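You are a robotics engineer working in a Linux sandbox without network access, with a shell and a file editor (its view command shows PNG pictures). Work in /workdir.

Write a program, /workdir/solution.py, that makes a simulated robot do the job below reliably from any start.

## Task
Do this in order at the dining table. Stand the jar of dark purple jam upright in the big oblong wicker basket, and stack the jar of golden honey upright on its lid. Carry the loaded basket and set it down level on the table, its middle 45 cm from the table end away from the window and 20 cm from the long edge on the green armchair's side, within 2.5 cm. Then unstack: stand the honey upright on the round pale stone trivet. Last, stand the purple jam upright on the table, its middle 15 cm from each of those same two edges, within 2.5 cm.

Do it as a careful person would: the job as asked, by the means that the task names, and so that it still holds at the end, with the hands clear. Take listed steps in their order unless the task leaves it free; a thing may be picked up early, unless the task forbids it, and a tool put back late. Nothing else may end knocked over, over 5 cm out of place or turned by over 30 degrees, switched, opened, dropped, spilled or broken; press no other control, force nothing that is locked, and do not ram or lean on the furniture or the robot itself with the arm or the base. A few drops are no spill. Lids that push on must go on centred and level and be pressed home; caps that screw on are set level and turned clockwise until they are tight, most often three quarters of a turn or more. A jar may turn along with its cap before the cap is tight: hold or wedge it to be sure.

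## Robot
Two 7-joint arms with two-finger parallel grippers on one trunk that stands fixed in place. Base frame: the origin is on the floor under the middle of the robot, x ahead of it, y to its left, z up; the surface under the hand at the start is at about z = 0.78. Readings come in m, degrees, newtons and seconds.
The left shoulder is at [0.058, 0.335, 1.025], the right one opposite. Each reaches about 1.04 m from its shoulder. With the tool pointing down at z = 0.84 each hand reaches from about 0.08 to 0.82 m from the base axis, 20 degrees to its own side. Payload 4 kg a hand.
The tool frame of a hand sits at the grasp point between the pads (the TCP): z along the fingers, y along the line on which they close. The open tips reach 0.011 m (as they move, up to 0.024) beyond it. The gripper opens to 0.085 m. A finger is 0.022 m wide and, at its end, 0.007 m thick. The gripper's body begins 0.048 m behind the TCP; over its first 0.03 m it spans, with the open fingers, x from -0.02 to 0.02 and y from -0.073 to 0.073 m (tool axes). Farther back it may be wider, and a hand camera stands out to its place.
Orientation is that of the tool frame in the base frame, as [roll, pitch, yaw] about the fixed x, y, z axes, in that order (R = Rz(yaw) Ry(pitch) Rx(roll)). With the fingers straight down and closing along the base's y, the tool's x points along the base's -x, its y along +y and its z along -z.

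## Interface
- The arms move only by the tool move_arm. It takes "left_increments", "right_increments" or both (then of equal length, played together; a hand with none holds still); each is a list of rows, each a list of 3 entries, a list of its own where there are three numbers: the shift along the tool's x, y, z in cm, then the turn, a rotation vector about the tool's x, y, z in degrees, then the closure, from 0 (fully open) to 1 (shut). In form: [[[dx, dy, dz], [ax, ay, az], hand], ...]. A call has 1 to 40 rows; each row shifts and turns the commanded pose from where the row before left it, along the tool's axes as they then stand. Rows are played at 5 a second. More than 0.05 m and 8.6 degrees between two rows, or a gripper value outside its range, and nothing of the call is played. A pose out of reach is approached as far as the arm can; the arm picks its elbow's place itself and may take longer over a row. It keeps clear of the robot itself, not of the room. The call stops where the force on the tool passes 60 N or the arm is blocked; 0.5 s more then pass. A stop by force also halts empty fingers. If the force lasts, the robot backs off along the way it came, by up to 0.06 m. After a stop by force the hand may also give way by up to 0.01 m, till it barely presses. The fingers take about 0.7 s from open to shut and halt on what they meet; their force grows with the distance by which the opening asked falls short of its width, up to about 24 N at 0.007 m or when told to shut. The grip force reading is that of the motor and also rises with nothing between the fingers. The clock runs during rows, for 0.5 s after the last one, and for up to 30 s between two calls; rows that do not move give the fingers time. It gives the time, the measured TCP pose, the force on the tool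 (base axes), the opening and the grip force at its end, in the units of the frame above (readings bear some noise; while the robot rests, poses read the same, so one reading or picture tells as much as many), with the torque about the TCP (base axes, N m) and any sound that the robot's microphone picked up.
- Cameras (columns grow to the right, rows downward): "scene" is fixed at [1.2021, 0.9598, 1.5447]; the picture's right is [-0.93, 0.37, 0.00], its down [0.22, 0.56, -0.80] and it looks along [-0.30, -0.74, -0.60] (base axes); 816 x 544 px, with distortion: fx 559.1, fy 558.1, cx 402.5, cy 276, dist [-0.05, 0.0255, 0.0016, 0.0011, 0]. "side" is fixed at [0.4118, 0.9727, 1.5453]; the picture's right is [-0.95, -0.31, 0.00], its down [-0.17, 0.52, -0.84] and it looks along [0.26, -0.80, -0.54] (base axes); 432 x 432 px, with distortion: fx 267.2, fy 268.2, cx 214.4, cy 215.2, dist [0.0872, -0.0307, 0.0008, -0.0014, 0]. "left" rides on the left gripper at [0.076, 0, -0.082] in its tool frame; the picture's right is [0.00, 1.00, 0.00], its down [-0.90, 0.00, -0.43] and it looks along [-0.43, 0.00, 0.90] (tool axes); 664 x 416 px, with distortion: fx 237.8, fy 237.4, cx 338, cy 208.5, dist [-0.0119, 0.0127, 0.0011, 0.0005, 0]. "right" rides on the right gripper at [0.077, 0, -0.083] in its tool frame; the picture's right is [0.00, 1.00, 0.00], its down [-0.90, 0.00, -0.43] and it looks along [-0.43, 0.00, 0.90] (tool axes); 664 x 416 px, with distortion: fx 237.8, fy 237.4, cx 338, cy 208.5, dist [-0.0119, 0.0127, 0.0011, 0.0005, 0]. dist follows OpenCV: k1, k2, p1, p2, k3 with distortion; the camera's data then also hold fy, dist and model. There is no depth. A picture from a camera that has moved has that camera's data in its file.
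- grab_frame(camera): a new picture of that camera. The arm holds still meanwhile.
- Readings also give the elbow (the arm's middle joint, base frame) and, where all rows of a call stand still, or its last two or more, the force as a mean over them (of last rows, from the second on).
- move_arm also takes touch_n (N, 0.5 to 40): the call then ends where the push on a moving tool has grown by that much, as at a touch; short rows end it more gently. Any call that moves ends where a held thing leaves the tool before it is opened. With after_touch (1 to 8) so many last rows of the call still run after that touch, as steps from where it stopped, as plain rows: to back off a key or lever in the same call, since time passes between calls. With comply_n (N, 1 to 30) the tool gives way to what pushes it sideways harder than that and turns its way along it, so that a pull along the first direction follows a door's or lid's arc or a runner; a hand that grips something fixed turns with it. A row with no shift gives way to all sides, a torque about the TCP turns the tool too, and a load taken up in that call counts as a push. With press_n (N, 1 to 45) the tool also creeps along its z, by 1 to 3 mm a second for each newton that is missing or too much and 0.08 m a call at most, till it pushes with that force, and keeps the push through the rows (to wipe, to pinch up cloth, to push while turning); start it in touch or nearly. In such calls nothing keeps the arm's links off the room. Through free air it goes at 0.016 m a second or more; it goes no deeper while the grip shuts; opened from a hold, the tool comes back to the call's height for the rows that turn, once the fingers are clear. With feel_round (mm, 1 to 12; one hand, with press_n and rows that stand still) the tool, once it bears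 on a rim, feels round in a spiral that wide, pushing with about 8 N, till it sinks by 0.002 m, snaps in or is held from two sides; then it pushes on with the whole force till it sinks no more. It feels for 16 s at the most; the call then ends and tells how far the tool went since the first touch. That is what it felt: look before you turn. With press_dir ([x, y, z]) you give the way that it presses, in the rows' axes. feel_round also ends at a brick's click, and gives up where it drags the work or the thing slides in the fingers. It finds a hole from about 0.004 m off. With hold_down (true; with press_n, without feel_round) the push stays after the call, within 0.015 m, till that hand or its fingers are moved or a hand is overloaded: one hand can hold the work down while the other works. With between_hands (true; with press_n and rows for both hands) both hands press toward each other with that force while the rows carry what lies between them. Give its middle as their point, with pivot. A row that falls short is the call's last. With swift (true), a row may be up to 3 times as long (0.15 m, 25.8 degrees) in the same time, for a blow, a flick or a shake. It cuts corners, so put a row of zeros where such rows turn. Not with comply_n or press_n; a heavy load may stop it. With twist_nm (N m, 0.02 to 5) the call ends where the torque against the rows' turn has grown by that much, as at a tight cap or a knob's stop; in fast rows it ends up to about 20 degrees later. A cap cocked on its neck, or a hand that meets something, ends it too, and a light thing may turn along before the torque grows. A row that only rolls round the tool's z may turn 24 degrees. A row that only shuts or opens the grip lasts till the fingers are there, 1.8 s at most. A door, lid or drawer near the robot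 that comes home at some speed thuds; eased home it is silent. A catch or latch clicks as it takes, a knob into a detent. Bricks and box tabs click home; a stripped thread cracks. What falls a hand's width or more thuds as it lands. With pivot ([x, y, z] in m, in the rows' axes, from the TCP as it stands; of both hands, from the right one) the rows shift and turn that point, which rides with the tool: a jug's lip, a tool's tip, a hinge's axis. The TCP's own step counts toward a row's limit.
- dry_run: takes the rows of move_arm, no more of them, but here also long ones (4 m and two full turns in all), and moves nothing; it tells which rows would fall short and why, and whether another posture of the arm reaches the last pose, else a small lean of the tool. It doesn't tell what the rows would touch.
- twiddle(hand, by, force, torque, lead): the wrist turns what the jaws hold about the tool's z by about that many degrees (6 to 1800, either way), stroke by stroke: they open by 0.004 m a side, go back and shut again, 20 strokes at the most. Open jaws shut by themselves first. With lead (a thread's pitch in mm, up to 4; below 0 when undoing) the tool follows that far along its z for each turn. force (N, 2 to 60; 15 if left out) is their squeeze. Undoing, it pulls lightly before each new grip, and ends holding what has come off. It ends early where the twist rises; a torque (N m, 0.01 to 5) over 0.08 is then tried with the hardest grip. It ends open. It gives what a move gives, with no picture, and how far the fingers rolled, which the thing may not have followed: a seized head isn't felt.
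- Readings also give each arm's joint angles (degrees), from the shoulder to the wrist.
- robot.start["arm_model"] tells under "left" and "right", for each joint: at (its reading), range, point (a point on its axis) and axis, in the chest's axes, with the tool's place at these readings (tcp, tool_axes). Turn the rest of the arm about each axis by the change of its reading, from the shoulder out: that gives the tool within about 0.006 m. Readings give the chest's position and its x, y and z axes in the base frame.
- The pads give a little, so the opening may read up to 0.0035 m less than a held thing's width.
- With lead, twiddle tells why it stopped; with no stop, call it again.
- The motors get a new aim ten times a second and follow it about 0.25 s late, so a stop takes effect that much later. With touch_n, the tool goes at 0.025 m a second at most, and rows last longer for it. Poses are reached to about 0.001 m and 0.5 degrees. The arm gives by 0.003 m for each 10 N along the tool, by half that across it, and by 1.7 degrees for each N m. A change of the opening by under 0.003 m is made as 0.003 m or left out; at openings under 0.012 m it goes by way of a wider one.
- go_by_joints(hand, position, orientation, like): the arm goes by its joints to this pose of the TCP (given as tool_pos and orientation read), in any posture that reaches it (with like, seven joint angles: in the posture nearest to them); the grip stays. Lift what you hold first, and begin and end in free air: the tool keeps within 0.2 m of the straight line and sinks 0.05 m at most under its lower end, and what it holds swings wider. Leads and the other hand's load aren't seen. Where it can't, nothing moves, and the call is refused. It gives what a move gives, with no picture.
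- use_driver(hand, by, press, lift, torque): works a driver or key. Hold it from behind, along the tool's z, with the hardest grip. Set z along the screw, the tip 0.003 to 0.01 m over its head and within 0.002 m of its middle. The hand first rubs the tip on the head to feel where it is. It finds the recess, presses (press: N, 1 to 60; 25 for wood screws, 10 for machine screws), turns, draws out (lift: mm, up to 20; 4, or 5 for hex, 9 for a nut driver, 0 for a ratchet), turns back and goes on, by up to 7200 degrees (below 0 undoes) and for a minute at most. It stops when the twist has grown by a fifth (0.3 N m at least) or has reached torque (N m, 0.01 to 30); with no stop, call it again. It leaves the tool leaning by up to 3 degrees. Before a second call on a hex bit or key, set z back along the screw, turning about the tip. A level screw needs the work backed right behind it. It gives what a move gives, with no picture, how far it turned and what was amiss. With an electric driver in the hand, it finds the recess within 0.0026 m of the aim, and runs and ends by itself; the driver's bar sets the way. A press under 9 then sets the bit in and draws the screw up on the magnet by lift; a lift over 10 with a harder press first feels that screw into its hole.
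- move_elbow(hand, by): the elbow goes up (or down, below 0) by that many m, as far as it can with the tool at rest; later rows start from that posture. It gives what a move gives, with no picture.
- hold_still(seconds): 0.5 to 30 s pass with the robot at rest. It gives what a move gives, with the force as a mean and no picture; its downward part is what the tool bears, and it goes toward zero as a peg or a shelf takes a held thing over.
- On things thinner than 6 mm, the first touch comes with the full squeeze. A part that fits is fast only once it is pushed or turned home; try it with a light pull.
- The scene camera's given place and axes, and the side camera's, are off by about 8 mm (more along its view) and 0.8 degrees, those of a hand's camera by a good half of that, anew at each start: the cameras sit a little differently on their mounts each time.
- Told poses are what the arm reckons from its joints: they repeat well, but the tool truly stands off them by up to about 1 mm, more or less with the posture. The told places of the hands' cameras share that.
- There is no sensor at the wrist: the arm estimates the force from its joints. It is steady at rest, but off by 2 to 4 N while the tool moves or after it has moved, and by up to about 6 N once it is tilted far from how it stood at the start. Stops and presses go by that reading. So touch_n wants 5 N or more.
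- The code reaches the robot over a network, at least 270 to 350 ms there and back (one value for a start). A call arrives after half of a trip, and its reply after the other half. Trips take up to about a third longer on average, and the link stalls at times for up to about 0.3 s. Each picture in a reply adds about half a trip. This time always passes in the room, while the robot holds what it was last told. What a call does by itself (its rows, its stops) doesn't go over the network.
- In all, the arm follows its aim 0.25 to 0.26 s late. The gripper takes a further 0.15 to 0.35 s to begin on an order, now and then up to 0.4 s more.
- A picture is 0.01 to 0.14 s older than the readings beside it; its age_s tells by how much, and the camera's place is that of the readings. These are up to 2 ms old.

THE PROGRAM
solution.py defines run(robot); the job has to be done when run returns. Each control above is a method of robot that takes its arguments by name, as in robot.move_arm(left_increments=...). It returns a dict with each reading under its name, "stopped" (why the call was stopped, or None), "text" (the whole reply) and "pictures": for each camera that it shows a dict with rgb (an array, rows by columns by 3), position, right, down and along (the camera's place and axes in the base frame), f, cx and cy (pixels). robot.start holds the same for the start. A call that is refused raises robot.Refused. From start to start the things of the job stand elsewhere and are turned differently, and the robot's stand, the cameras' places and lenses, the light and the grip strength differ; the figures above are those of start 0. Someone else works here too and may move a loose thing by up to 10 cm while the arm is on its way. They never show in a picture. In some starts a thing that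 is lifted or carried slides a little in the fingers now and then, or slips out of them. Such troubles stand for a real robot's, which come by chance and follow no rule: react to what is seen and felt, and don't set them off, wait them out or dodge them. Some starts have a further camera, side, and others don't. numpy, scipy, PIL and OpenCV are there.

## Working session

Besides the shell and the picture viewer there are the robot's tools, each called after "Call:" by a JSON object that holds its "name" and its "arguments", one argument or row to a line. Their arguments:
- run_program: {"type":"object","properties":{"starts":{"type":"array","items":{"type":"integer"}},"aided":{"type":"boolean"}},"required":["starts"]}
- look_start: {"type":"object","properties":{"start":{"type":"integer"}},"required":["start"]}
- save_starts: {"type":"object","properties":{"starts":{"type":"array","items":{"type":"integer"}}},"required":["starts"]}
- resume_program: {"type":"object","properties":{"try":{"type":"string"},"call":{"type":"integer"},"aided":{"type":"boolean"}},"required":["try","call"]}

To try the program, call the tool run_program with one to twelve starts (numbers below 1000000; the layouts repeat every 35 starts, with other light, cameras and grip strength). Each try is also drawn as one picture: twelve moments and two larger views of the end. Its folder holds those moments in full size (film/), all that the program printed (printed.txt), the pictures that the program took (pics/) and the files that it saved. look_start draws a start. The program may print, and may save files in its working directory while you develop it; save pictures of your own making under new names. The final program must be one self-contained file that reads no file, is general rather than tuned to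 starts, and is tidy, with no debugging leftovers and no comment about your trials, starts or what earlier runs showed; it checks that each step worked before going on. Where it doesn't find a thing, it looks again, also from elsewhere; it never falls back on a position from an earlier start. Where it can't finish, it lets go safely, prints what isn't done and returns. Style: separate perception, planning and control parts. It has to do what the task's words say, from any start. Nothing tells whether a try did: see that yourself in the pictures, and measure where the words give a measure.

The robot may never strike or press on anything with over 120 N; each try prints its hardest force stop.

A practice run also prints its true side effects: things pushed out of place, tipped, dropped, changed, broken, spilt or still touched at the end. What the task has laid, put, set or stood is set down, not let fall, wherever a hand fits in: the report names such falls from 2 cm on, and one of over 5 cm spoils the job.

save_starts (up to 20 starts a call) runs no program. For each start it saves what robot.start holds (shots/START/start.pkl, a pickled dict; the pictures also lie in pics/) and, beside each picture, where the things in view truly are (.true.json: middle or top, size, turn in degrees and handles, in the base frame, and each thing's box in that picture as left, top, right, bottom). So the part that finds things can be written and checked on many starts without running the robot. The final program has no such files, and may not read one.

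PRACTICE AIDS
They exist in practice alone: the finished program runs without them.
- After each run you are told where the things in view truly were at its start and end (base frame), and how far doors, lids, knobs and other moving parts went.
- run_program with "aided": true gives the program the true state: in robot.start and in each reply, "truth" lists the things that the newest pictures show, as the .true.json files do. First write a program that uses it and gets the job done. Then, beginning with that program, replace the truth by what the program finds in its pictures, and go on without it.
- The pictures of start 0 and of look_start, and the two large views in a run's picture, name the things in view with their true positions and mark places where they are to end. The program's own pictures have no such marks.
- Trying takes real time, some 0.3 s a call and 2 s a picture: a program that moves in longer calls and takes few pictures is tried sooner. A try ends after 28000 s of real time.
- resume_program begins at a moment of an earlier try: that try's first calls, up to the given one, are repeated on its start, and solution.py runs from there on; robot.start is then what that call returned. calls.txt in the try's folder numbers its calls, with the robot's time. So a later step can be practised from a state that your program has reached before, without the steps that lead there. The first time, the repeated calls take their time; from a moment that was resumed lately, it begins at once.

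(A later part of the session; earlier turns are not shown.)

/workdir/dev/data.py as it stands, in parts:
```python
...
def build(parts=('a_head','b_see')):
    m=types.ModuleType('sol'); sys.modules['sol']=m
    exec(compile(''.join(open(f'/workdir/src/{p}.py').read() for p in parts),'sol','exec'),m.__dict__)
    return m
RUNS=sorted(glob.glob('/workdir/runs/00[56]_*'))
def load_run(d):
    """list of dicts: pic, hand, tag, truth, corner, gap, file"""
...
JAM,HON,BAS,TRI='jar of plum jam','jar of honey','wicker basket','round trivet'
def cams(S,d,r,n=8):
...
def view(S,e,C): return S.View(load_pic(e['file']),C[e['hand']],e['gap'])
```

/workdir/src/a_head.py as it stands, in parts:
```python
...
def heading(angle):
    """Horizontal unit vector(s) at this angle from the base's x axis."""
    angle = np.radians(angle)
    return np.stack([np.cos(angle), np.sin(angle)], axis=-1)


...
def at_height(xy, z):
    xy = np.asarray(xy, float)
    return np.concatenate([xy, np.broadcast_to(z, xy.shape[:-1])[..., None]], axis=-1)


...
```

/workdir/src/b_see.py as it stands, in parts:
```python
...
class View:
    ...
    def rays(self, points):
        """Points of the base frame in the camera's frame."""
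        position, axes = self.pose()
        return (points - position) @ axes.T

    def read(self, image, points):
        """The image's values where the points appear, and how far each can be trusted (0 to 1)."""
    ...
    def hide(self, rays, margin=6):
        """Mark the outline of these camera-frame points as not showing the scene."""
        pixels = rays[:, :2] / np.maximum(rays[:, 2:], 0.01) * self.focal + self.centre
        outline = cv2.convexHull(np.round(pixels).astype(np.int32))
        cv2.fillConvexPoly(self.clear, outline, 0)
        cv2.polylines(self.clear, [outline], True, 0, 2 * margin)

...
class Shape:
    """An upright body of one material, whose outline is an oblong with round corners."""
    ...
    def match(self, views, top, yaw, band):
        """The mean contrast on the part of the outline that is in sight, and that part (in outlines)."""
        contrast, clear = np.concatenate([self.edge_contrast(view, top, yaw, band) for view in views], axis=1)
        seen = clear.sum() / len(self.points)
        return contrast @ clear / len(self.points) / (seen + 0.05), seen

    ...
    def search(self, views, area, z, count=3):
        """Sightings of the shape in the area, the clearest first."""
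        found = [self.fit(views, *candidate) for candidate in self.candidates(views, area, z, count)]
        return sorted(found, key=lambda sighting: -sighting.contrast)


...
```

Call:
{"name": "resume_program", "arguments": {
  "try": "006_start14",
  "call": 90,
  "aided": true
}}

```text
start 14: the program ran to its end; ended at 238 s after 12 calls; force stops 0; side effects: preserve is still touched; picture: runs/007_start14/film.png
truly, at the start (base frame, m): jar of plum jam middle [0.496, 0.24, 0.827], turned -96.0 degrees; wicker basket top [0.494, -0.181, 0.788], turned 180.0 degrees; jar of honey middle [0.687, 0.244, 0.827], turned -133.0 degrees; wicker basket middle [0.494, -0.181, 0.845], turned 180.0 degrees; dining table top [0.9, 0.13, 0.78], turned 180.0 degrees; round trivet middle [0.948, 0.047, 0.79], turned -35.0 degrees
truly, at the end (base frame, m): jar of plum jam middle [0.677, 0.113, 0.835], turned -99.0 degrees; wicker basket top [0.677, 0.113, 0.788], turned -135.0 degrees; jar of honey middle [0.918, 0.028, 0.85], turned -112.0 degrees; wicker basket middle [0.677, 0.113, 0.845], turned -135.0 degrees; dining table top [0.9, 0.13, 0.78], turned 180.0 degrees; round trivet middle [0.948, 0.047, 0.79], turned -35.0 degrees; apricot middle [1.139, 0.023, 0.819], turned -110.0 degrees; apricot middle [1.141, -0.052, 0.819], turned -58.0 degrees; apricot middle [1.152, -0.016, 0.807], turned 105.0 degrees; apricot middle [1.179, 0.031, 0.808], turned 5.0 degrees; apricot middle [1.177, -0.028, 0.834], turned -160.0 degrees; apricot middle [1.194, 0.01, 0.838], turned 26.0 degrees; apricot middle [1.178, -0.062, 0.807], turned -39.0 degrees; apricot middle [1.204, 0.058, 0.818], turned 1.0 degrees; apricot middle [1.205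, -0.016, 0.807], turned -66.0 degrees; fruit dish middle [1.205, -0.015, 0.807], turned 180.0 degrees
truly, parts that move: remote control power key slides from 0 (shut) to 3 (open) mm: -0 at the start, -0 to -0 on the way, -0 at the end
76] [0.3041, -0.1778, 1.3321] None
every row is in reach
-7 [0.8902, 0.0086, 1.0035] [-180.0, -59.9, 33.2] [-2.2, -2.8, -7.4] [32, 57, 36, 57, 90, -32, -108] [0.3659, -0.149, 1.25] None
-6 [0.8987, 0.014, 1.0035] [-179.9, -60.0, 33.2] [0.3, -1.5, -7.6] [32, 59, 36, 54, 92, -33, -111] [0.3711, -0.147, 1.2408] None
  hold [0.8985, 0.0141, 1.0037] [-179.9, -60.0, 33.1] [0.1, -1.4, -7.8] [32, 58, 36, 54, 92, -33, -111] [0.3711, -0.147, 1.2408] None
-5 [0.9072, 0.0195, 1.0034] [-180.0, -60.0, 33.2] [-1.2, -2.1, -6.2] [31, 60, 38, 51, 94, -33, -115] [0.3769, -0.1451, 1.2299] None
  hold [0.9064, 0.0199, 1.0038] [-179.9, -60.0, 33.1] [-0.8, -1.7, -7.6] [31, 60, 37, 51, 94, -33, -115] [0.377, -0.1451, 1.2309] None
-4 [0.9148, 0.0254, 1.0033] [180.0, -59.9, 33.2] [-0.4, -2.4, -6.5] [31, 62, 39, 47, 95, -34, -118] [0.3829, -0.1441, 1.2199] None
  hold [0.9152, 0.0256, 1.0042] [-179.9, -60.0, 33.1] [-1.4, -2.6, -5.7] [31, 62, 39, 47, 95, -34, -119] [0.3829, -0.1441, 1.2199] None
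-3 [0.9235, 0.0311, 1.0031] [-179.9, -59.9, 33.1] [-0.6, -1.9, -6.1] [30, 64, 40, 43, 97, -35, -123] [0.39, -0.1441, 1.208] None
  hold [0.9233, 0.0314, 1.0029] [-179.9, -59.9, 33.1] [-0.6, -1.5, -6.3] [30, 64, 40, 43, 97, -35, -123] [0.39, -0.1431, 1.2079] None
-2 [0.9314, 0.0357, 0.9883] [-179.8, -59.1, 33.1] [-2.3, 0.4, -6.4] [30, 66, 41, 39, 98, -36, -127] [0.3989, -0.1429, 1.1889] None
  hold [0.9213, 0.0299, 0.873] [-179.3, -52.4, 32.7] [-0.8, -0.6, -5.9] [30, 73, 40, 39, 98, -35, -126] [0.4141, -0.135, 1.1421] stopped (right hand): the arm was blocked; the commanded pose is now the measured one
time_s: 238.2
left_tool_pos: [0.4003, 0.5798, 1.1794]
left_orientation: [179.8, -35.0, -59.8]
left_contact_force: [-2.0, -1.1, -0.8]
left_mean force: [-1.37, -1.03, -0.07]
left_moment: [0.22, 0.13, 0.06]
left_finger_gap: 0.0851
left_grasp_force: 0.1
left_joint angles: [-71.2, 24.4, -22.8, 63.1, -24.5, 105.4, 104.9]
left_elbow: [0.1099, 0.4938, 1.4088]
right_tool_pos: [0.9213, 0.0299, 0.873]
right_orientation: [-179.3, -52.4, 32.7]
right_contact_force: [-0.8, -0.6, -5.9]
right_mean force: [-1.03, -1.52, -5.39]
right_moment: [0.38, -0.37, -0.08]
right_finger_gap: 0.0663
right_grasp_force: 43.1
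right_joint angles: [29.8, 73.3, 40.3, 39.4, 98.4, -34.8, -125.5]
right_elbow: [0.4141, -0.135, 1.1421]
chest position: [0.0002, -0.0, 1.0248]
chest axes: [[1.0, 0.0, 0.0], [0.0, 1.0, 0.0], [0.0, 0.0, 1.0]]
stops so far: 1
stopped (right hand): the arm was blocked; the commanded pose is now the measured one
```

```bash
cd /workdir; cat > src/x_exp.py <<'EOF'
def run(robot):
    np.set_printoptions(precision=4, suppress=True, linewidth=200)
    r=robot.start
    def show(r,t): print(t,r['left_tool_pos'],r['left_orientation'],[round(a) for a in r['left_joint angles']],r['left_elbow'],r['stopped'])
    R=Rotation.from_euler('xyz',r['left_orientation'],degrees=True).as_matrix()
    def step(d,n): return [[(100*R.T@np.array(d)/n).tolist(),[0,0,0],1.0]]*n
    r=robot.move_arm(left_increments=step([0,0,-0.10],10)); show(r,'down')
    for k in range(9):
        r=robot.move_arm(left_increments=step([0.0075,-0.0027,0],3))
        r=robot.hold_still(seconds=1.0); show(r,k)
        if r['left_tool_pos'][2]<0.89: break
EOF
cat src/a_head.py src/x_exp.py > solution.py
cat > dev/m1.py <<'EOF'
from data import *
from scipy.spatial.transform import Rotation as R
for d in RUNS:
    best={}
    for l in open(d+'/printed.txt'):
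        m=re.match(r'  #(\d+) \S+ (\w) n\d+ (\[.*?\]) (\[.*?\]) F (\[.*?\]) M \[.*?\] g (\S+) (\S+) J (\[.*?\])',l)
        if not m: continue
        h=m[2]; p,o,F,J=[np.array(eval(m[k])) for k in(3,4,5,8)]; g=float(m[6])
        load=0.87 if g<0.02 else 0.55 if 0.06<g<0.07 else 0
        if not load: continue
        s=1 if h=='r' else -1; sh=np.array([0.058,-0.335*s]); a=np.radians(s*J[0]); u=np.array([np.cos(a),np.sin(a)])
        w=p-0.3095*R.from_euler('xyz',o,degrees=True).as_matrix()[:,2]
        mom=2.03*0.4208*np.sin(np.radians(J[1]))+1.98*(w[:2]-sh)@u+(1.06+load)*(p[:2]-sh)@u
        if mom>best.get(load,(0,))[0]: best[load]=(round(mom,2),m[1],h,round(np.linalg.norm(p[:2]-sh),3),p[2],F[2],J[2])
    print(d[-8:],best)
EOF
cd dev; python m1.py | sed 's/np.float64//g;s/np.int64//g'
```

```text
5_start1 {0.55: ((3.15), '36', 'l', (0.785), (0.851), (1.8), (-44)), 0.87: ((3.18), '63', 'r', (0.686), (0.8895), (-3.5), (-31))}
_start21 {0.55: ((3.3), '85', 'l', (0.79), (0.8692), (2.3), (-18)), 0.87: ((3.14), '55', 'l', (0.709), (0.8903), (3.4), (-29))}
_start23 {0.55: ((3.07), '18', 'r', (0.733), (0.8503), (-1.2), (-31)), 0.87: ((3.15), '60', 'l', (0.675), (0.9297), (-7.3), (-77))}
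_start10 {0.55: ((3.33), '96', 'l', (0.796), (0.8695), (-1.3), (0)), 0.87: ((3.17), '63', 'l', (0.696), (0.891), (1.2), (-18))}
_start14 {0.55: ((3.78), '93', 'r', (0.956), (0.8696), (-3.1), (45)), 0.87: ((3.6), '67', 'r', (0.849), (0.9299), (-7.0), (-96))}
6_start2 {0.55: ((3.54), '96', 'l', (0.898), (0.8709), (-2.3), (-5)), 0.87: ((3.32), '63', 'l', (0.736), (0.8905), (-1.1), (3))}
_start20 {0.55: ((3.52), '93', 'r', (0.903), (1.0056), (-3.2), (-84)), 0.87: ((3.08), '71', 'l', (0.7), (0.8903), (-2.3), (-3))}
_start23 {0.55: ((2.8), '29', 'l', (0.657), (0.8586), (-3.9), (-15))}
6_start3 {0.55: ((3.37), '98', 'l', (0.85), (0.8693), (0.8), (-22)), 0.87: ((2.97), '73', 'l', (0.673), (0.8906), (-5.4), (-53))}
6_start4 {0.55: ((3.52), '97', 'r', (0.884), (0.8699), (-2.2), (-4)), 0.87: ((3.01), '71', 'l', (0.674), (0.9001), (-6.3), (-6))}
6_start5 {0.55: ((3.6), '96', 'r', (0.938), (0.8757), (1.5), (42)), 0.87: ((3.34), '71', 'r', (0.733), (0.8946), (-2.5), (-8))}
6_start6 {0.55: ((2.72), '27', 'r', (0.585), (0.8498), (0.1), (-2)), 0.87: ((2.9), '78', 'l', (0.654), (0.8933), (-6.1), (-61))}
6_start7 {0.55: ((2.3), '41', 'l', (0.561), (0.8501), (1.4), (3)), 0.87: ((3.15), '70', 'l', (0.699), (0.9035), (-6.4), (-9))}
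6_start8 {0.55: ((3.35), '97', 'r', (0.858), (0.8698), (-1.6), (-34)), 0.87: ((3.13), '72', 'r', (0.657), (0.8907), (-7.3), (-10))}
6_start9 {0.55: ((3.41), '96', 'r', (0.868), (0.8811), (-2.0), (-35)), 0.87: ((3.01), '73', 'r', (0.641), (0.89), (-4.8), (-8))}
```

Call:
{"name": "resume_program", "arguments": {
  "try": "006_start2",
  "call": 93,
  "aided": true
}}

```text
start 2: the program ran to its end; ended at 215 s after 7 calls; force stops 0; side effects: preserve is still touched; picture: runs/008_start2/film.png
truly, at the start (base frame, m): jar of plum jam middle [0.582, 0.211, 0.827], turned -45.0 degrees; wicker basket top [0.595, -0.116, 0.788], turned 180.0 degrees; jar of honey middle [0.459, 0.076, 0.827], turned 108.0 degrees; wicker basket middle [0.595, -0.116, 0.845], turned 180.0 degrees; dining table top [0.85, 0.18, 0.78], turned 180.0 degrees; round trivet middle [0.904, 0.031, 0.79], turned 169.0 degrees; remote control middle [0.4, -0.34, 0.789], turned -90.0 degrees; remote control power key middle [0.47, -0.34, 0.801], slid to -0.0 (shut 0.0, open 0.003)
truly, at the end (base frame, m): jar of plum jam middle [0.629, 0.161, 0.835], turned -48.0 degrees; wicker basket top [0.63, 0.16, 0.788], turned -143.0 degrees; jar of honey middle [0.923, 0.024, 0.847], turned 133.0 degrees; wicker basket middle [0.63, 0.16, 0.845], turned -143.0 degrees; dining table top [0.85, 0.18, 0.78], turned 180.0 degrees; round trivet middle [0.904, 0.031, 0.79], turned 169.0 degrees; apricot middle [1.091, -0.002, 0.819], turned -58.0 degrees; apricot middle [1.089, 0.073, 0.819], turned -110.0 degrees; apricot middle [1.102, 0.034, 0.807], turned 105.0 degrees; apricot middle [1.127, 0.022, 0.834], turned -160.0 degrees; apricot middle [1.128, -0.012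, 0.807], turned -39.0 degrees; apricot middle [1.129, 0.081, 0.808], turned 5.0 degrees; apricot middle [1.144, 0.06, 0.838], turned 26.0 degrees; steel mug middle [1.067, -0.157, 0.83], turned -20.0 degrees; apricot middle [1.155, 0.034, 0.807], turned -66.0 degrees; fruit dish middle [1.155, 0.035, 0.807], turned 180.0 degrees
truly, parts that move: remote control power key slides from 0 (shut) to 3 (open) mm: -0 at the start, -0 to -0 on the way, -0 at the end
down [0.9033, 0.0303, 0.9058] [-179.8, -49.8, -9.5] [20, 62, -9, 49, 44, 24, -44] [0.412, 0.2081, 1.2199] None
0 [0.9117, 0.0275, 0.907] [-179.9, -49.9, -9.4] [20, 64, -10, 46, 43, 26, -42] [0.4181, 0.2089, 1.2103] None
1 [0.9187, 0.0251, 0.9053] [-179.9, -49.7, -9.5] [19, 66, -12, 43, 42, 28, -40] [0.423, 0.208, 1.2] None
2 [0.9219, 0.0238, 0.8712] [-179.3, -47.7, -9.9] [19, 70, -13, 39, 42, 30, -38] [0.4331, 0.205, 1.1739] None
```

```bash
cd /workdir/dev; cat > m2.py <<'EOF'
from data import *
for d in RUNS:
    last={}; prev=''; held=False
    L=open(d+'/printed.txt').read().split('\n')
    for i,l in enumerate(L):
        if l.startswith('  #'):
            prev=l; g=float(re.search(r' g (\S+)',l)[1]); held=g<0.075
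        m=re.match(r' +T (.*?) (\[.*\]) (\S+) (\S+)',l)
        if m:
            p=np.array(eval(m[2]))
            if m[1] in last and not held and np.linalg.norm(p-last[m[1]])>0.012: print(d[-8:],m[1],last[m[1]],p,m[3],'|',prev[:70])
            last[m[1]]=p
EOF
python m2.py; grep -v "^ *File\|^    [a-z~^s]" ../runs/006_start23/printed.txt | tail -16 | cut -c1-260; grep -n "honey" ../runs/005_start23/printed.txt | head -5
```

```text
_start23 jar of honey [0.467 0.083 0.827] [0.488 0.136 0.827] 91.0 |   #38 81.1 l n2 [0.4567, 0.0932, 0.9026] [179.9, -14.6, -42.0] F [0.4,
_start23 jar of honey [0.488 0.136 0.827] [0.498 0.158 0.827] 91.0 |   #39 83.3 l n11 [0.4614, 0.0885, 0.8855] [-179.5, -14.9, -41.8] F [-1
6_start6 jar of plum jam [0.371 0.212 0.827] [0.326 0.209 0.827] 161.0 |   #15 43.8 l n5 [0.3644, 0.2146, 0.9354] [-179.9, -5.1, -21.4] F [0.8,
6_start6 jar of plum jam [0.326 0.209 0.827] [0.302 0.208 0.827] 160.0 |   #15 43.8 l n5 [0.3644, 0.2146, 0.9354] [-179.9, -5.1, -21.4] F [0.8,
6_start6 jar of plum jam [0.302 0.208 0.827] [0.278 0.206 0.827] 159.0 |   #15 43.8 l n5 [0.3644, 0.2146, 0.9354] [-179.9, -5.1, -21.4] F [0.8,
placed jam [ 0.    -0.001 -0.   ]
  #33 74.2 l n5 [0.5131, -0.1066, 1.0801] [179.9, -14.9, -44.2] F [0.0, 1.5, 0.5] M [-0.08, -0.05, 0.09] g 0.0851 0.1 J [36, 35, -18, 54, 11, 77, -6]  
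  #34 76.8 l n0 [0.4505, 0.0983, 1.0805] [179.9, -14.8, -41.9] F [0.6, 0.6, -0.3] M [-0.07, -0.07, 0.25] g 0.0851 0.0 J [27, 9, -2, 92, -4, 64, 15]  
  #34 76.8 r n0 [0.3999, -0.5799, 1.18] [-179.9, -34.9, 59.9] F [1.3, 0.9, -0.5] M [-0.2, 0.35, 0.29] g 0.0851 0.0 J [-71, 24, -23, 63, -24, 106, 105]  
like [29. 10.  0. 90.  0. 65. 13.] [0.1241, 0.304, 1.44] [0.1518 0.3472 1.4354]
  #35 78.9 l n6 [0.4505, 0.0966, 0.9316] [179.9, -14.7, -42.0] F [-1.1, 1.1, -0.5] M [-0.04, -0.13, 0.14] g 0.0851 0.2 J [26, 18, -3, 110, -4, 38, 16]  
DRY every row is in reach
  #38 81.1 l n2 [0.4567, 0.0932, 0.9026] [179.9, -14.6, -42.0] F [0.4, -1.3, -0.8] M [0.23, 0.01, 0.21] g 0.0851 0.0 J [26, 22, -3, 111, -4, 33, 16]  
      T jar of honey [0.488, 0.136, 0.827] 91.0 0
  #39 83.3 l n11 [0.4614, 0.0885, 0.8855] [-179.5, -14.9, -41.8] F [-1.6, 0.3, 2.3] M [0.07, -0.11, 0.06] g 0.0857 0.3 J [27, 24, -2, 112, -4, 30, 15] stopped in row 7 (left hand): the force on the tool changed by as much as was asked; the commanded pose now l
      T jar of honey [0.498, 0.158, 0.827] 91.0 0
real time 156 cpu 1
Traceback (most recent call last):
<run_path>.Setback: the hand met something on its way to the honey
2:      T jar of honey [0.467, 0.083, 0.827] 90.0 0
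42:      T jar of honey [0.468, 0.084, 0.827] 91.0 0
44:      T jar of honey [0.468, 0.084, 0.982] 91.0 0
46:      T jar of honey [0.49, -0.08, 0.981] 88.0 0
48:      T jar of honey [0.529, -0.119, 0.982] 88.0 0
```

```bash
cd /workdir; cat > dev/p17.py <<'EOF'
from data import *
from scipy.optimize import minimize
S=build()
D=[]
for d in RUNS:
    r=load_run(d); C=cams(S,d,r); n=0; extra=[]
    for e in r:
        n+=e['tag']=='peek'
        if n==3 and e['tag'] in('peek','after'):
            v=view(S,e,C); c=np.array(e['truth'][HON][:3])
            v.hide(v.rays(np.concatenate([S.at_height(c[:2]+0.036*S.heading(np.arange(0,360,15)),c[2]+dz) for dz in(-0.047,0.047)]))); extra.append(v)
    D.append(([view(S,e,C) for e in r[:8]],extra,np.array(r[7]['truth'][TRI][:2])))
def setc(f):
    for V,X,t in D:
        for v in V+X:
            red,yel=np.moveaxis(v.hue-v.camera.white,-1,0); br=cv2.GaussianBlur(v.rgb[...,0],(0,0),1.0)
            v.__dict__['colours']={'stone':f(red,yel,br)}
R=S.ramp
for name,f in (('a',lambda r,y,b:R(np.hypot(r,y-0.04),0.16,0.08)*R(b,70,110)),('b',lambda r,y,b:R(np.hypot(r,y-0.04),0.16,0.08)*R(b,30,55)),
               ('c',lambda r,y,b:R(np.hypot(r-0.02,y-0.07),0.2,0.1)*R(b,30,55)),('d',lambda r,y,b:R(np.hypot(r-0.02,y-0.07),0.2,0.1)*R(b,30,55)*R(y-r,-0.06,0.0))):
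    setc(f)
    mk=lambda x:S.Shape('stone',(x[0],x[0]),x[0],max(x[2],1e-4),0.005)
    tot=lambda x:-np.mean([mk(x).match(V,np.r_[t,x[1]],0,0.005)[0] for V,X,t in D[::2]])
    x0=np.array([0.089,0.797,0.008]); o=minimize(tot,x0,method='Nelder-Mead',options={'initial_simplex':np.vstack([x0,x0+np.diag([.002,.003,.004])]),'xatol':1e-4,'fatol':1e-4}); x=o.x
    sh=mk(x); e1=[];e2=[];fl=[]
    for V,X,t in D:
        s=sh.search(V,((0.2,-0.45),(1.1,0.35)),x[1],3); s.sort(key=lambda s:np.linalg.norm(s.top[:2]-t))
        e1.append([np.linalg.norm(s[0].top[:2]-t)*1000,s[0].contrast]); fl.append(max(q.contrast for q in s[1:]))
        for v in X:
            s=sh.fit([v],np.r_[t,x[1]]); e2.append([np.linalg.norm(s.top[:2]-t)*1000,s.contrast])
    e1,e2=np.array(e1),np.array(e2)
    print(name,x,'survey err mean %.1f max %.1f cmin %.2f false %.2f | near mean %.1f max %.1f cmin %.2f'%(e1[:,0].mean(),e1[:,0].max(),e1[:,1].min(),max(fl),e2[:,0].mean(),e2[:,0].max(),e2[:,1].min()),flush=True)
EOF
cd dev; python p17.py
```

```text
a [ 0.0895  0.7949 -0.0014] survey err mean 1.8 max 4.2 cmin 0.49 false 0.27 | near mean 2.0 max 6.1 cmin 0.37
b [ 0.0895  0.795  -0.0026] survey err mean 1.8 max 4.5 cmin 0.48 false 0.27 | near mean 2.1 max 6.1 cmin 0.47
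c [0.0906 0.7948 0.0016] survey err mean 1.9 max 4.1 cmin 0.48 false 0.27 | near mean 2.0 max 4.7 cmin 0.52
d [0.0898 0.7945 0.0032] survey err mean 1.8 max 4.1 cmin 0.54 false 0.30 | near mean 2.2 max 4.2 cmin 0.61
```

```bash
cd /workdir/src; ls -la . ../dev; cat a_head.py
```

```text
.:
total 76
drwxr-xr-x 2 agent agent  4096 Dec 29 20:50 .
drwxr-xr-x 9 agent agent  4096 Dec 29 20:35 ..
-rw-r--r-- 1 agent agent  5519 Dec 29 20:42 a_head.py
-rw-r--r-- 1 agent agent 15220 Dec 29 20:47 b_see.py
-rw-r--r-- 1 agent agent 14296 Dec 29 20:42 c_plan.py
-rw-r--r-- 1 agent agent 12441 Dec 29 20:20 d_control.py
-rw-r--r-- 1 agent agent   662 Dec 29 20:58 x_exp.py
-rw-r--r-- 1 agent agent  1405 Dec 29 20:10 x_spy.py
-rw-r--r-- 1 agent agent  1594 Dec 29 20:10 x_truth.py

../dev:
total 116
drwxr-xr-x 2 agent agent 4096 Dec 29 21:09 .
drwxr-xr-x 9 agent agent 4096 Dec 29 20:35 ..
-rw-r--r-- 1 agent agent 1737 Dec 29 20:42 data.py
-rw-r--r-- 1 agent agent  591 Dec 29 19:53 grid.py
-rw-r--r-- 1 agent agent  871 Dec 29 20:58 m1.py
-rw-r--r-- 1 agent agent  509 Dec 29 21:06 m2.py
-rw-r--r-- 1 agent agent  574 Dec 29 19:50 mont.py
-rw-r--r-- 1 agent agent  465 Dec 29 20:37 p1.py
-rw-r--r-- 1 agent agent 1297 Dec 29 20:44 p10.py
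-rw-r--r-- 1 agent agent 1214 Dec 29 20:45 p11.py
-rw-r--r-- 1 agent agent  720 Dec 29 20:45 p12.py
-rw-r--r-- 1 agent agent  688 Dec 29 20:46 p13.py
-rw-r--r-- 1 agent agent  331 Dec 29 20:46 p14.py
-rw-r--r-- 1 agent agent  508 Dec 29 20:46 p15.py
-rw-r--r-- 1 agent agent 1582 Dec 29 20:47 p16.py
-rw-r--r-- 1 agent agent 2046 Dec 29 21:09 p17.py
-rw-r--r-- 1 agent agent  507 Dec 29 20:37 p2.py
-rw-r--r-- 1 agent agent 1354 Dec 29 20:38 p3.py
-rw-r--r-- 1 agent agent 1262 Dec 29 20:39 p4.py
-rw-r--r-- 1 agent agent 1173 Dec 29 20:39 p5.py
-rw-r--r-- 1 agent agent  900 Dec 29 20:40 p6.py
-rw-r--r-- 1 agent agent 2543 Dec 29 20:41 p7.py
-rw-r--r-- 1 agent agent 1010 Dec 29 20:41 p8.py
-rw-r--r-- 1 agent agent  688 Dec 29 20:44 p9.py
-rw-r--r-- 1 agent agent  578 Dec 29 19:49 summ.py
-rw-r--r-- 1 agent agent  904 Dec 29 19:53 t1.py
-rw-r--r-- 1 agent agent 1285 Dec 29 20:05 t2.py
-rw-r--r-- 1 agent agent 1289 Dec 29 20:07 t3.py
-rw-r--r-- 1 agent agent 1224 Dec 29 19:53 util.py
"""Stack two jars in a wicker basket, carry the basket, and unstack the jars.

The file has four parts: shared geometry, perception (hand cameras), planning
(reach and clearance) and control (arm motion and the steps of the job).
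Lengths are in metres and angles in degrees, in the robot's base frame.
"""
from dataclasses import dataclass, field, replace
from functools import cached_property
from itertools import combinations

import cv2
import numpy as np
from scipy import ndimage
from scipy.optimize import least_squares, minimize
from scipy.spatial.transform import Rotation

# ----------------------------------------------------------------------------
# The things, the job's measures, and shared geometry
# ----------------------------------------------------------------------------

HANDS = ("left", "right")
UP = np.array([0.0, 0.0, 1.0])

OPEN_GAP = 0.085

TABLE_Z = 0.78
JAR_HEIGHT, JAR_RADIUS = 0.094, 0.035
TRIVET_HEIGHT, TRIVET_RADIUS = 0.019, 0.09
BASKET_HEIGHT, BASKET_FLOOR, BASKET_WALL = 0.13, 0.008, 0.012
BASKET_RIM = np.array([0.18, 0.125])     # half length and half width, outside
BASKET_FOOT = np.array([0.165, 0.11])
BASKET_CORNER = 0.025
RIM_Z = TABLE_Z + BASKET_HEIGHT

BASKET_SPOT = (0.45, 0.20)               # from the table's end and its long edge
JAM_SPOT = (0.15, 0.15)


class Setback(Exception):
    """A step did not go as planned; the scene has to be looked at afresh."""


def heading(angle):
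    """Horizontal unit vector(s) at this angle from the base's x axis."""
    angle = np.radians(angle)
    return np.stack([np.cos(angle), np.sin(angle)], axis=-1)


def turned(xy, angle):
    """Horizontal vector(s) turned anticlockwise."""
    xy, (cos, sin) = np.asarray(xy), np.moveaxis(heading(angle), -1, 0)
    return np.stack([cos * xy[..., 0] - sin * xy[..., 1],
                     sin * xy[..., 0] + cos * xy[..., 1]], axis=-1)


def bearing(xy):
    xy = np.asarray(xy)
    return np.degrees(np.arctan2(xy[..., 1], xy[..., 0]))


def wrapped(angle, period=360.0):
    return (angle + period / 2) % period - period / 2


def length(vectors):
    return np.linalg.norm(vectors, axis=-1)


def at_height(xy, z):
    xy = np.asarray(xy, float)
    return np.concatenate([xy, np.broadcast_to(z, xy.shape[:-1])[..., None]], axis=-1)


def outside_oblong(xy, half, corner=BASKET_CORNER):
    """Signed distance from an oblong with round corners, centred on the origin."""
    over = np.abs(xy) - (half - corner)
    return length(np.maximum(over, 0)) + np.minimum(over.max(axis=-1), 0) - corner


def make_pose(point, azimuth, lean, roll=0.0):
    """Tool pose(s) as [x, y, z, azimuth, lean, roll].

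    With no lean and no roll the fingers point down and the camera is on the
    side of the azimuth. A lean swings the fingertips toward the azimuth; a roll
    then tips the whole hand sideways, about that horizontal direction.
    """
    return np.stack(np.broadcast_arrays(*np.moveaxis(np.asarray(point, float), -1, 0),
                                        azimuth, lean, roll), axis=-1)


def tool_axes(pose):
    """Rotation matrix (columns: the tool's x, y, z) of pose(s)."""
    angles = pose[..., [3, 5, 4]].reshape(-1, 3) * [1, 1, -1]
    matrices = Rotation.from_euler("ZXY", angles, degrees=True).as_matrix() * [1, -1, -1]
    return matrices.reshape(pose.shape[:-1] + (3, 3))


def shifted(pose, shift):
    pose = np.array(pose, float)
    pose[..., :3] += shift
    return pose


def backed(pose, distance):
    """The pose drawn back along the fingers."""
    return shifted(pose, -distance * tool_axes(pose)[..., 2])


def raised(pose, z):
    """The pose lifted straight up to at least this height."""
    pose = np.array(pose, float)
    pose[..., 2] = np.maximum(pose[..., 2], z)
    return pose


@dataclass(frozen=True)
class Placement:
    """A frame on the table top: the basket's middle or the table's corner."""
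    xy: np.ndarray
    yaw: float

    def to_base(self, local):
        return self.xy + turned(local, self.yaw)

    def to_local(self, xy):
        return turned(np.asarray(xy) - self.xy, -self.yaw)


@dataclass
class World:
    """Where the things are believed to be. Jars are given by their foot's middle."""
    table: Placement = None
    basket: Placement = None
    trivet: np.ndarray = None
    jars: dict = field(default_factory=dict)

    def spot(self, from_edges):
        """The point at these distances from the table's end and its long edge."""
        return self.table.to_base([from_edges[0], -from_edges[1]])

    def seat(self, name):
        """Where a jar's foot goes on the named support."""
        if name == "basket":
            return at_height(self.basket.xy, TABLE_Z + BASKET_FLOOR)
        if name == "trivet":
            return at_height(self.trivet, TABLE_Z + TRIVET_HEIGHT)
        if name == "table":
            return at_height(self.spot(JAM_SPOT), TABLE_Z)
        return self.jars[name] + JAR_HEIGHT * UP

    def in_basket(self, xy):
        return outside_oblong(self.basket.to_local(xy[:2]), BASKET_FOOT) < 0

    def without(self, jar):
        return replace(self, jars={name: foot for name, foot in self.jars.items() if name != jar})

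    def with_basket_at(self, place):
        """The world after the basket has been moved with all that stands in it."""
        jars = {name: at_height(place.to_base(self.basket.to_local(foot[:2])), foot[2])
                if self.in_basket(foot) else foot for name, foot in self.jars.items()}
        return replace(self, basket=place, jars=jars)
```

```bash
cd /workdir/src; cat b_see.py
```

```text
# ----------------------------------------------------------------------------
# Perception: pictures and their geometry
# ----------------------------------------------------------------------------

CAMERA_ON_TOOL = np.array([0.076, 0.0, -0.082])
CAMERA_AXES_ON_TOOL = np.array([[0.0, 1.0, 0.0], [-0.902, 0.0, -0.431], [-0.431, 0.0, 0.902]])
TABLE_AREA = ((0.05, -0.65), (1.25, 0.6))
FRAME_Z = TABLE_Z - 0.015    # the table's frame steps down to its outer edge
SIGHT = 0.85             # pictures are too coarse beyond this distance


def ramp(values, zero, one):
    return np.clip((values - zero) / (one - zero), 0, 1)


class Grid:
    """A square-celled map of a horizontal plane; rows run along x, columns along y."""

    def __init__(self, low, high, cell):
        self.low, self.cell = np.array(low, float), cell
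        axes = [np.arange(start, stop, cell) for start, stop in zip(low, high)]
        self.xy = np.stack(np.meshgrid(*axes, indexing="ij"), axis=-1)

    def place(self, row_and_column):
        return self.low + self.cell * np.asarray(row_and_column)


@dataclass(eq=False)
class Camera:
    """What is learnt about a hand's camera: how it sits, and how it renders white."""
    mount: np.ndarray = field(default_factory=lambda: np.zeros(6))
    white: np.ndarray = field(default_factory=lambda: np.array([0.06, 0.0]))


class View:
    """A hand camera's picture, with the camera's pose corrected for its mount."""

    def __init__(self, picture, camera, gap):
        self.camera = camera
        self.told_position = np.array(picture["position"], float)
        self.told_axes = Rotation.from_matrix([picture[axis] for axis in ("right", "down", "along")]).as_matrix()
        self.focal = np.array([picture["f"], picture.get("fy", picture["f"])])
        self.centre = np.array([picture["cx"], picture["cy"]])
        self.distortion = np.array(picture.get("dist", np.zeros(5)), float)
        self.rgb = np.asarray(picture["rgb"], np.float32)
        logs = np.log(cv2.GaussianBlur(self.rgb, (0, 0), 0.8) + 4)
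        self.hue = logs[..., :2] - logs[..., 1:]         # red over green, and green over blue
        self.clear = np.ones(self.rgb.shape[:2], np.float32)
        self.hide_gripper(gap)

    def pose(self, mount=None):
        """The camera's place and its axes (rows); a mount is a turn and a shift in those axes."""
        mount = self.camera.mount if mount is None else mount
        return (self.told_position + mount[3:] @ self.told_axes,
                Rotation.from_rotvec(mount[:3]).as_matrix() @ self.told_axes)

    @property
    def position(self):
        return self.pose()[0]

    def rays(self, points):
        """Points of the base frame in the camera's frame."""
        position, axes = self.pose()
        return (points - position) @ axes.T

    def read(self, image, points):
        """The image's values where the points appear, and how far each can be trusted (0 to 1)."""
        rays = self.rays(points)
        flat = np.clip(rays[..., :2] / np.maximum(rays[..., 2:], 1e-6), -3, 3)
        k1, k2, p1, p2, k3 = self.distortion
        square = np.sum(flat ** 2, axis=-1, keepdims=True)
        stretch = 1 + square * (k1 + square * (k2 + square * k3)) + 2 * (flat @ [p2, p1])[..., None]
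        pixels = (flat * stretch + square * [p2, p1]) * self.focal + self.centre
        values, clear = (ndimage.map_coordinates(layer, [pixels[..., 1], pixels[..., 0]], order=1)
                         for layer in (image, self.clear))
        return values, clear * (square[..., 0] < 4) * (rays[..., 2] > 0.01) * (length(rays) < SIGHT)

    def hide(self, rays, margin=6):
        """Mark the outline of these camera-frame points as not showing the scene."""
        pixels = rays[:, :2] / np.maximum(rays[:, 2:], 0.01) * self.focal + self.centre
        outline = cv2.convexHull(np.round(pixels).astype(np.int32))
        cv2.fillConvexPoly(self.clear, outline, 0)
        cv2.polylines(self.clear, [outline], True, 0, 2 * margin)

    def hide_gripper(self, gap):
        inner, tip = gap / 2, 0.011 + 0.013 * (1 - (gap / OPEN_GAP) ** 2)
        finger = [(0.012, inner, tip), (0.012, inner + 0.008, tip),
                  (0.012, inner, tip - 0.04), (0.012, inner + 0.022, tip - 0.04)]
        link = [(0.015, inner, tip - 0.042), (0.015, inner + 0.022, tip - 0.042),
                (0.02, inner - 0.018, -0.065), (0.02, 0.073, -0.06)]
        palm = [(0.03, 0.0, -0.058), (0.03, 0.016, -0.058), (0.03, 0.0, -0.07), (0.03, 0.03, -0.07)]
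        for part in (finger, link, palm):
            for side in (-1, 1):
                corners = np.concatenate([np.array(part) * [face, side, 1] for face in (-1, 1)])
                self.hide((corners - CAMERA_ON_TOOL) @ CAMERA_AXES_ON_TOOL.T)

    @cached_property
    def colours(self):
        """For each material, how much each pixel looks like it (0 to 1)."""
        red, yellow = np.moveaxis(self.hue - self.camera.white, -1, 0)
        bright = cv2.GaussianBlur(self.rgb[..., 0], (0, 0), 1.0)
        return {
            "gold": ramp(yellow - 2.4 * red, 0.08, 0.25) * ramp(yellow, 0.2, 0.4) * ramp(red, -0.12, -0.04),
            "wicker": (ramp(red, 0.05, 0.12) * ramp(yellow, 0.1, 0.2) * ramp(yellow, 0.62, 0.5)
                       * ramp(yellow - red, -0.02, 0.05) * ramp(bright, 190, 150)),
            "stone": ramp(np.hypot(red, yellow - 0.04), 0.16, 0.08) * ramp(bright, 70, 110),
            "red wood": ramp(red - yellow, 0.12, 0.36) * ramp(bright, 25, 55),
        }


# ----------------------------------------------------------------------------
# Perception: calibrating the cameras on the table cloth
# ----------------------------------------------------------------------------

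def local_contrast(image, clear):
    """The image as an 8-bit pattern, free of its brightness and shading."""
    def blurred(values):
        return ndimage.gaussian_filter(values * clear, 8) / (ndimage.gaussian_filter(clear, 8) + 1e-6)

    detail = (image - blurred(image)) * clear
    return np.clip(128 + 50 * detail / np.sqrt(blurred(detail ** 2) + 25), 0, 255).astype(np.uint8)


def cloth_matches(views):
    """For pairs of views, the camera-frame rays that show the same spots of the table top."""
    def track(one, other, spots):
        return cv2.calcOpticalFlowPyrLK(one, other, spots, None, winSize=(21, 21), maxLevel=2)

    grid, maps, matches = Grid(*TABLE_AREA, 0.002), [], []
    for view in views:
        grey, clear = view.read(view.rgb.mean(axis=2), at_height(grid.xy, TABLE_Z))
        maps.append((view, local_contrast(grey, clear), ndimage.minimum_filter(clear, 21) > 0.9))
    for (first, one, one_clear), (second, other, other_clear) in combinations(maps, 2):
        spots = cv2.goodFeaturesToTrack(one, 120, 0.05, 12, mask=np.uint8(one_clear & other_clear), blockSize=7)
        if spots is not None:
            found, _, misfit = track(one, other, spots)
            good = (length(track(other, one, found)[0] - spots) < 0.5) & (misfit < 22) & (length(found - spots) < 12)
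            matches.append([(view, view.rays(at_height(grid.place(cells[good][:, ::-1]), TABLE_Z)))
                            for view, cells in ((first, spots), (second, found))])
    return matches


def calibrate_mounts(views, cameras):
    """Find how each camera sits on its hand, so that all views agree about the table top."""
    spread = np.tile([0.008] * 3 + [0.005] * 3, len(cameras))

    def on_table(view, rays, mounts):
        position, axes = view.pose(mounts.reshape(-1, 6)[cameras.index(view.camera)])
        rays = rays @ axes
        return position[:2] + rays[:, :2] * (TABLE_Z - position[2]) / rays[:, 2:]

    def disagreement(mounts):
        gaps = [(on_table(*one, mounts) - on_table(*other, mounts)).ravel() / 0.001 for one, other in matches]
        return np.concatenate(gaps + [mounts / spread])

    for _ in range(2):
        matches = cloth_matches(views)
        fit = least_squares(disagreement, np.concatenate([camera.mount for camera in cameras]),
                            x_scale=spread, loss="cauchy")
        for camera, mount in zip(cameras, fit.x.reshape(-1, 6)):
            camera.mount = mount


def calibrate_white(views, camera):
    """Take the camera's colour cast from the bright, nearly colourless parts of its pictures."""
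    hues = [view.hue[(length(view.hue - 0.05) < 0.16) & (view.rgb.max(axis=2) < 245) & (view.clear > 0)
                     & (view.rgb[..., 1] > np.percentile(view.rgb[..., 1], 85))]
            for view in views if view.camera is camera]
    if sum(map(len, hues)) > 500:
        camera.white = np.median(np.concatenate(hues), axis=0)


# ----------------------------------------------------------------------------
# Perception: finding the things
# ----------------------------------------------------------------------------

class Shape:
    """An upright body of one material, whose outline is an oblong with round corners."""

    def __init__(self, material, half, corner, height, band, taper=0.0):
        self.material, self.half, self.corner = material, np.array(half), corner
        self.height, self.band, self.taper = height, band, taper
        self.round = bool(np.all(self.half == corner))
        normals = heading(np.arange(0.5, 361.0))
        points = np.sign(normals) * (self.half - corner) + corner * normals
        run = np.concatenate([[0], np.cumsum(length(np.diff(points, axis=0)))])
        steps = np.linspace(0, run[-1], 64 if self.round else 160, endpoint=False)
        self.points, self.normals = (np.stack([np.interp(steps, run, column) for column in values.T], axis=-1)
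                                     for values in (points, normals))

    def edge_contrast(self, view, top, yaw, band):
        """Along the silhouette: how much more like the material it is inside than outside, and the trust."""
        points, normals = top[:2] + turned(self.points, yaw), turned(self.normals, yaw)
        camera = view.position
        facing = (np.sum((camera[:2] - points) * normals, axis=-1) * self.height
                  > (camera[2] - top[2]) * self.taper)
        offsets = band * np.array([-1.0, -0.5, 0.5, 1.0])[:, None] - self.taper * facing
        values, clear = view.read(view.colours[self.material],
                                  at_height(points + offsets[..., None] * normals, top[2] - self.height * facing))
        return values[:2].mean(axis=0) - values[2:].mean(axis=0), clear.min(axis=0)

    def match(self, views, top, yaw, band):
        """The mean contrast on the part of the outline that is in sight, and that part (in outlines)."""
        contrast, clear = np.concatenate([self.edge_contrast(view, top, yaw, band) for view in views], axis=1)
        seen = clear.sum() / len(self.points)
        return contrast @ clear / len(self.points) / (seen + 0.05), seen

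    def candidates(self, views, area, z, count):
        """The places (middle of the top, yaw) in the area that look most like the shape."""
        cell = self.half.min() / 12
        reach = length(self.half) + 4 * self.band
        grid = Grid(np.array(area[0]) - reach, np.array(area[1]) + reach, cell)
        values, clear = np.moveaxis([view.read(view.colours[self.material], at_height(grid.xy, z)) for view in views], 1, 0)
        likeness = (np.sum((2 * values - 1) * clear, axis=0) / (clear.sum(axis=0) + 0.5)).astype(np.float32)
        cells = int(reach / cell)
        offsets = cell * (np.moveaxis(np.indices((2 * cells + 1,) * 2), 0, -1) - cells)
        yaws, scores = np.arange(0.0, 1.0 if self.round else 180.0, 5.0), []
        for yaw in yaws:
            distance = outside_oblong(turned(offsets, -yaw), self.half, self.corner)
            inside, around = distance < 0, (distance > 0) & (distance < 4 * self.band)
            scores.append(cv2.filter2D(likeness, -1, inside / inside.sum() - 0.5 * around / around.sum()))
        best = np.max(scores, axis=0)[cells:-cells, cells:-cells]
        peaks = np.argwhere(best == ndimage.maximum_filter(best, 13))
        peaks = peaks[np.argsort(-best[tuple(peaks.T)])[:count]] + cells
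        return [(at_height(grid.place(peak), z), yaws[np.argmax(scores, axis=0)[tuple(peak)]]) for peak in peaks]

    def fit(self, views, top, yaw=0.0, free_height=False):
        """The nearby place at which the outline matches the pictures best."""
        free = np.diag([1, 1, free_height, (not self.round) * 57.3 / length(self.half)])
        free = free[free.any(axis=1)]
        place = np.append(top, yaw)
        for band in self.band * np.array([3.0, 1.0]):
            def misfit(steps):
                trial = place + band * steps @ free
                return -self.match(views, trial[:3], trial[3], band)[0]

            simplex = np.vstack([np.zeros(len(free)), np.eye(len(free))]) - 0.25
            steps = minimize(misfit, simplex[0], method="Nelder-Mead",
                             options={"initial_simplex": simplex, "xatol": 0.02, "fatol": 1e-3}).x
            place = place + band * steps @ free
        return Sighting(place[:3], place[3], *self.match(views, place[:3], place[3], self.band))

    def search(self, views, area, z, count=3):
        """Sightings of the shape in the area, the clearest first."""
        found = [self.fit(views, *candidate) for candidate in self.candidates(views, area, z, count)]
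        return sorted(found, key=lambda sighting: -sighting.contrast)


@dataclass
class Sighting:
    """The middle of a shape's top and its yaw; how well, and how much of it, was seen."""
    top: np.ndarray
    yaw: float
    contrast: float
    seen: float


LID = Shape("gold", (0.03, 0.03), 0.03, 0.005, 0.003)
TRIVET = Shape("stone", (TRIVET_RADIUS,) * 2, TRIVET_RADIUS, 0.001, 0.005)
BASKET = Shape("wicker", BASKET_RIM - 0.002, 0.033, BASKET_HEIGHT - 0.012, 0.005, taper=0.015)


def find_table(views):
    """The table's corner between its near end and its left edge, from its red wooden frame."""
    grid, yaws = Grid(*TABLE_AREA, 0.002), np.arange(-12.0, 12.1, 0.25)
    points = at_height(grid.xy, FRAME_Z)
    readings = [view.read(view.colours["red wood"], points) for view in views]
    edges = []
    for outward, along, across in ((180.0, np.linspace(-0.2, 0.2, 60), np.arange(-0.45, -0.07, 0.001)),
                                   (90.0, np.linspace(-0.8, -0.3, 60), np.arange(0.05, 0.58, 0.001))):
        weights = [clear * np.exp(-((view.position[:2] - grid.xy) @ heading(outward) / 0.12) ** 2)
                   for view, (_, clear) in zip(views, readings)]
        wood = sum(weight * values for weight, (values, _) in zip(weights, readings)) / (sum(weights) + 1e-3)
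        lines = turned(np.stack(np.meshgrid(across, along), axis=-1), outward + yaws[:, None, None])
        profiles = ndimage.map_coordinates(wood, np.moveaxis((lines - grid.low) / grid.cell, -1, 0), order=1).mean(axis=1)
        steps = -ndimage.gaussian_filter1d(profiles, 3, order=1) * 3 * np.sqrt(2 * np.pi)
        edges.append((steps.max(axis=1), across[steps.argmax(axis=1)]))
    (end_step, end), (side_step, side) = edges
    best = np.argmax(end_step + side_step)
    return Placement(turned([-end[best], side[best]], yaws[best]), yaws[best]), end_step[best], side_step[best]
```

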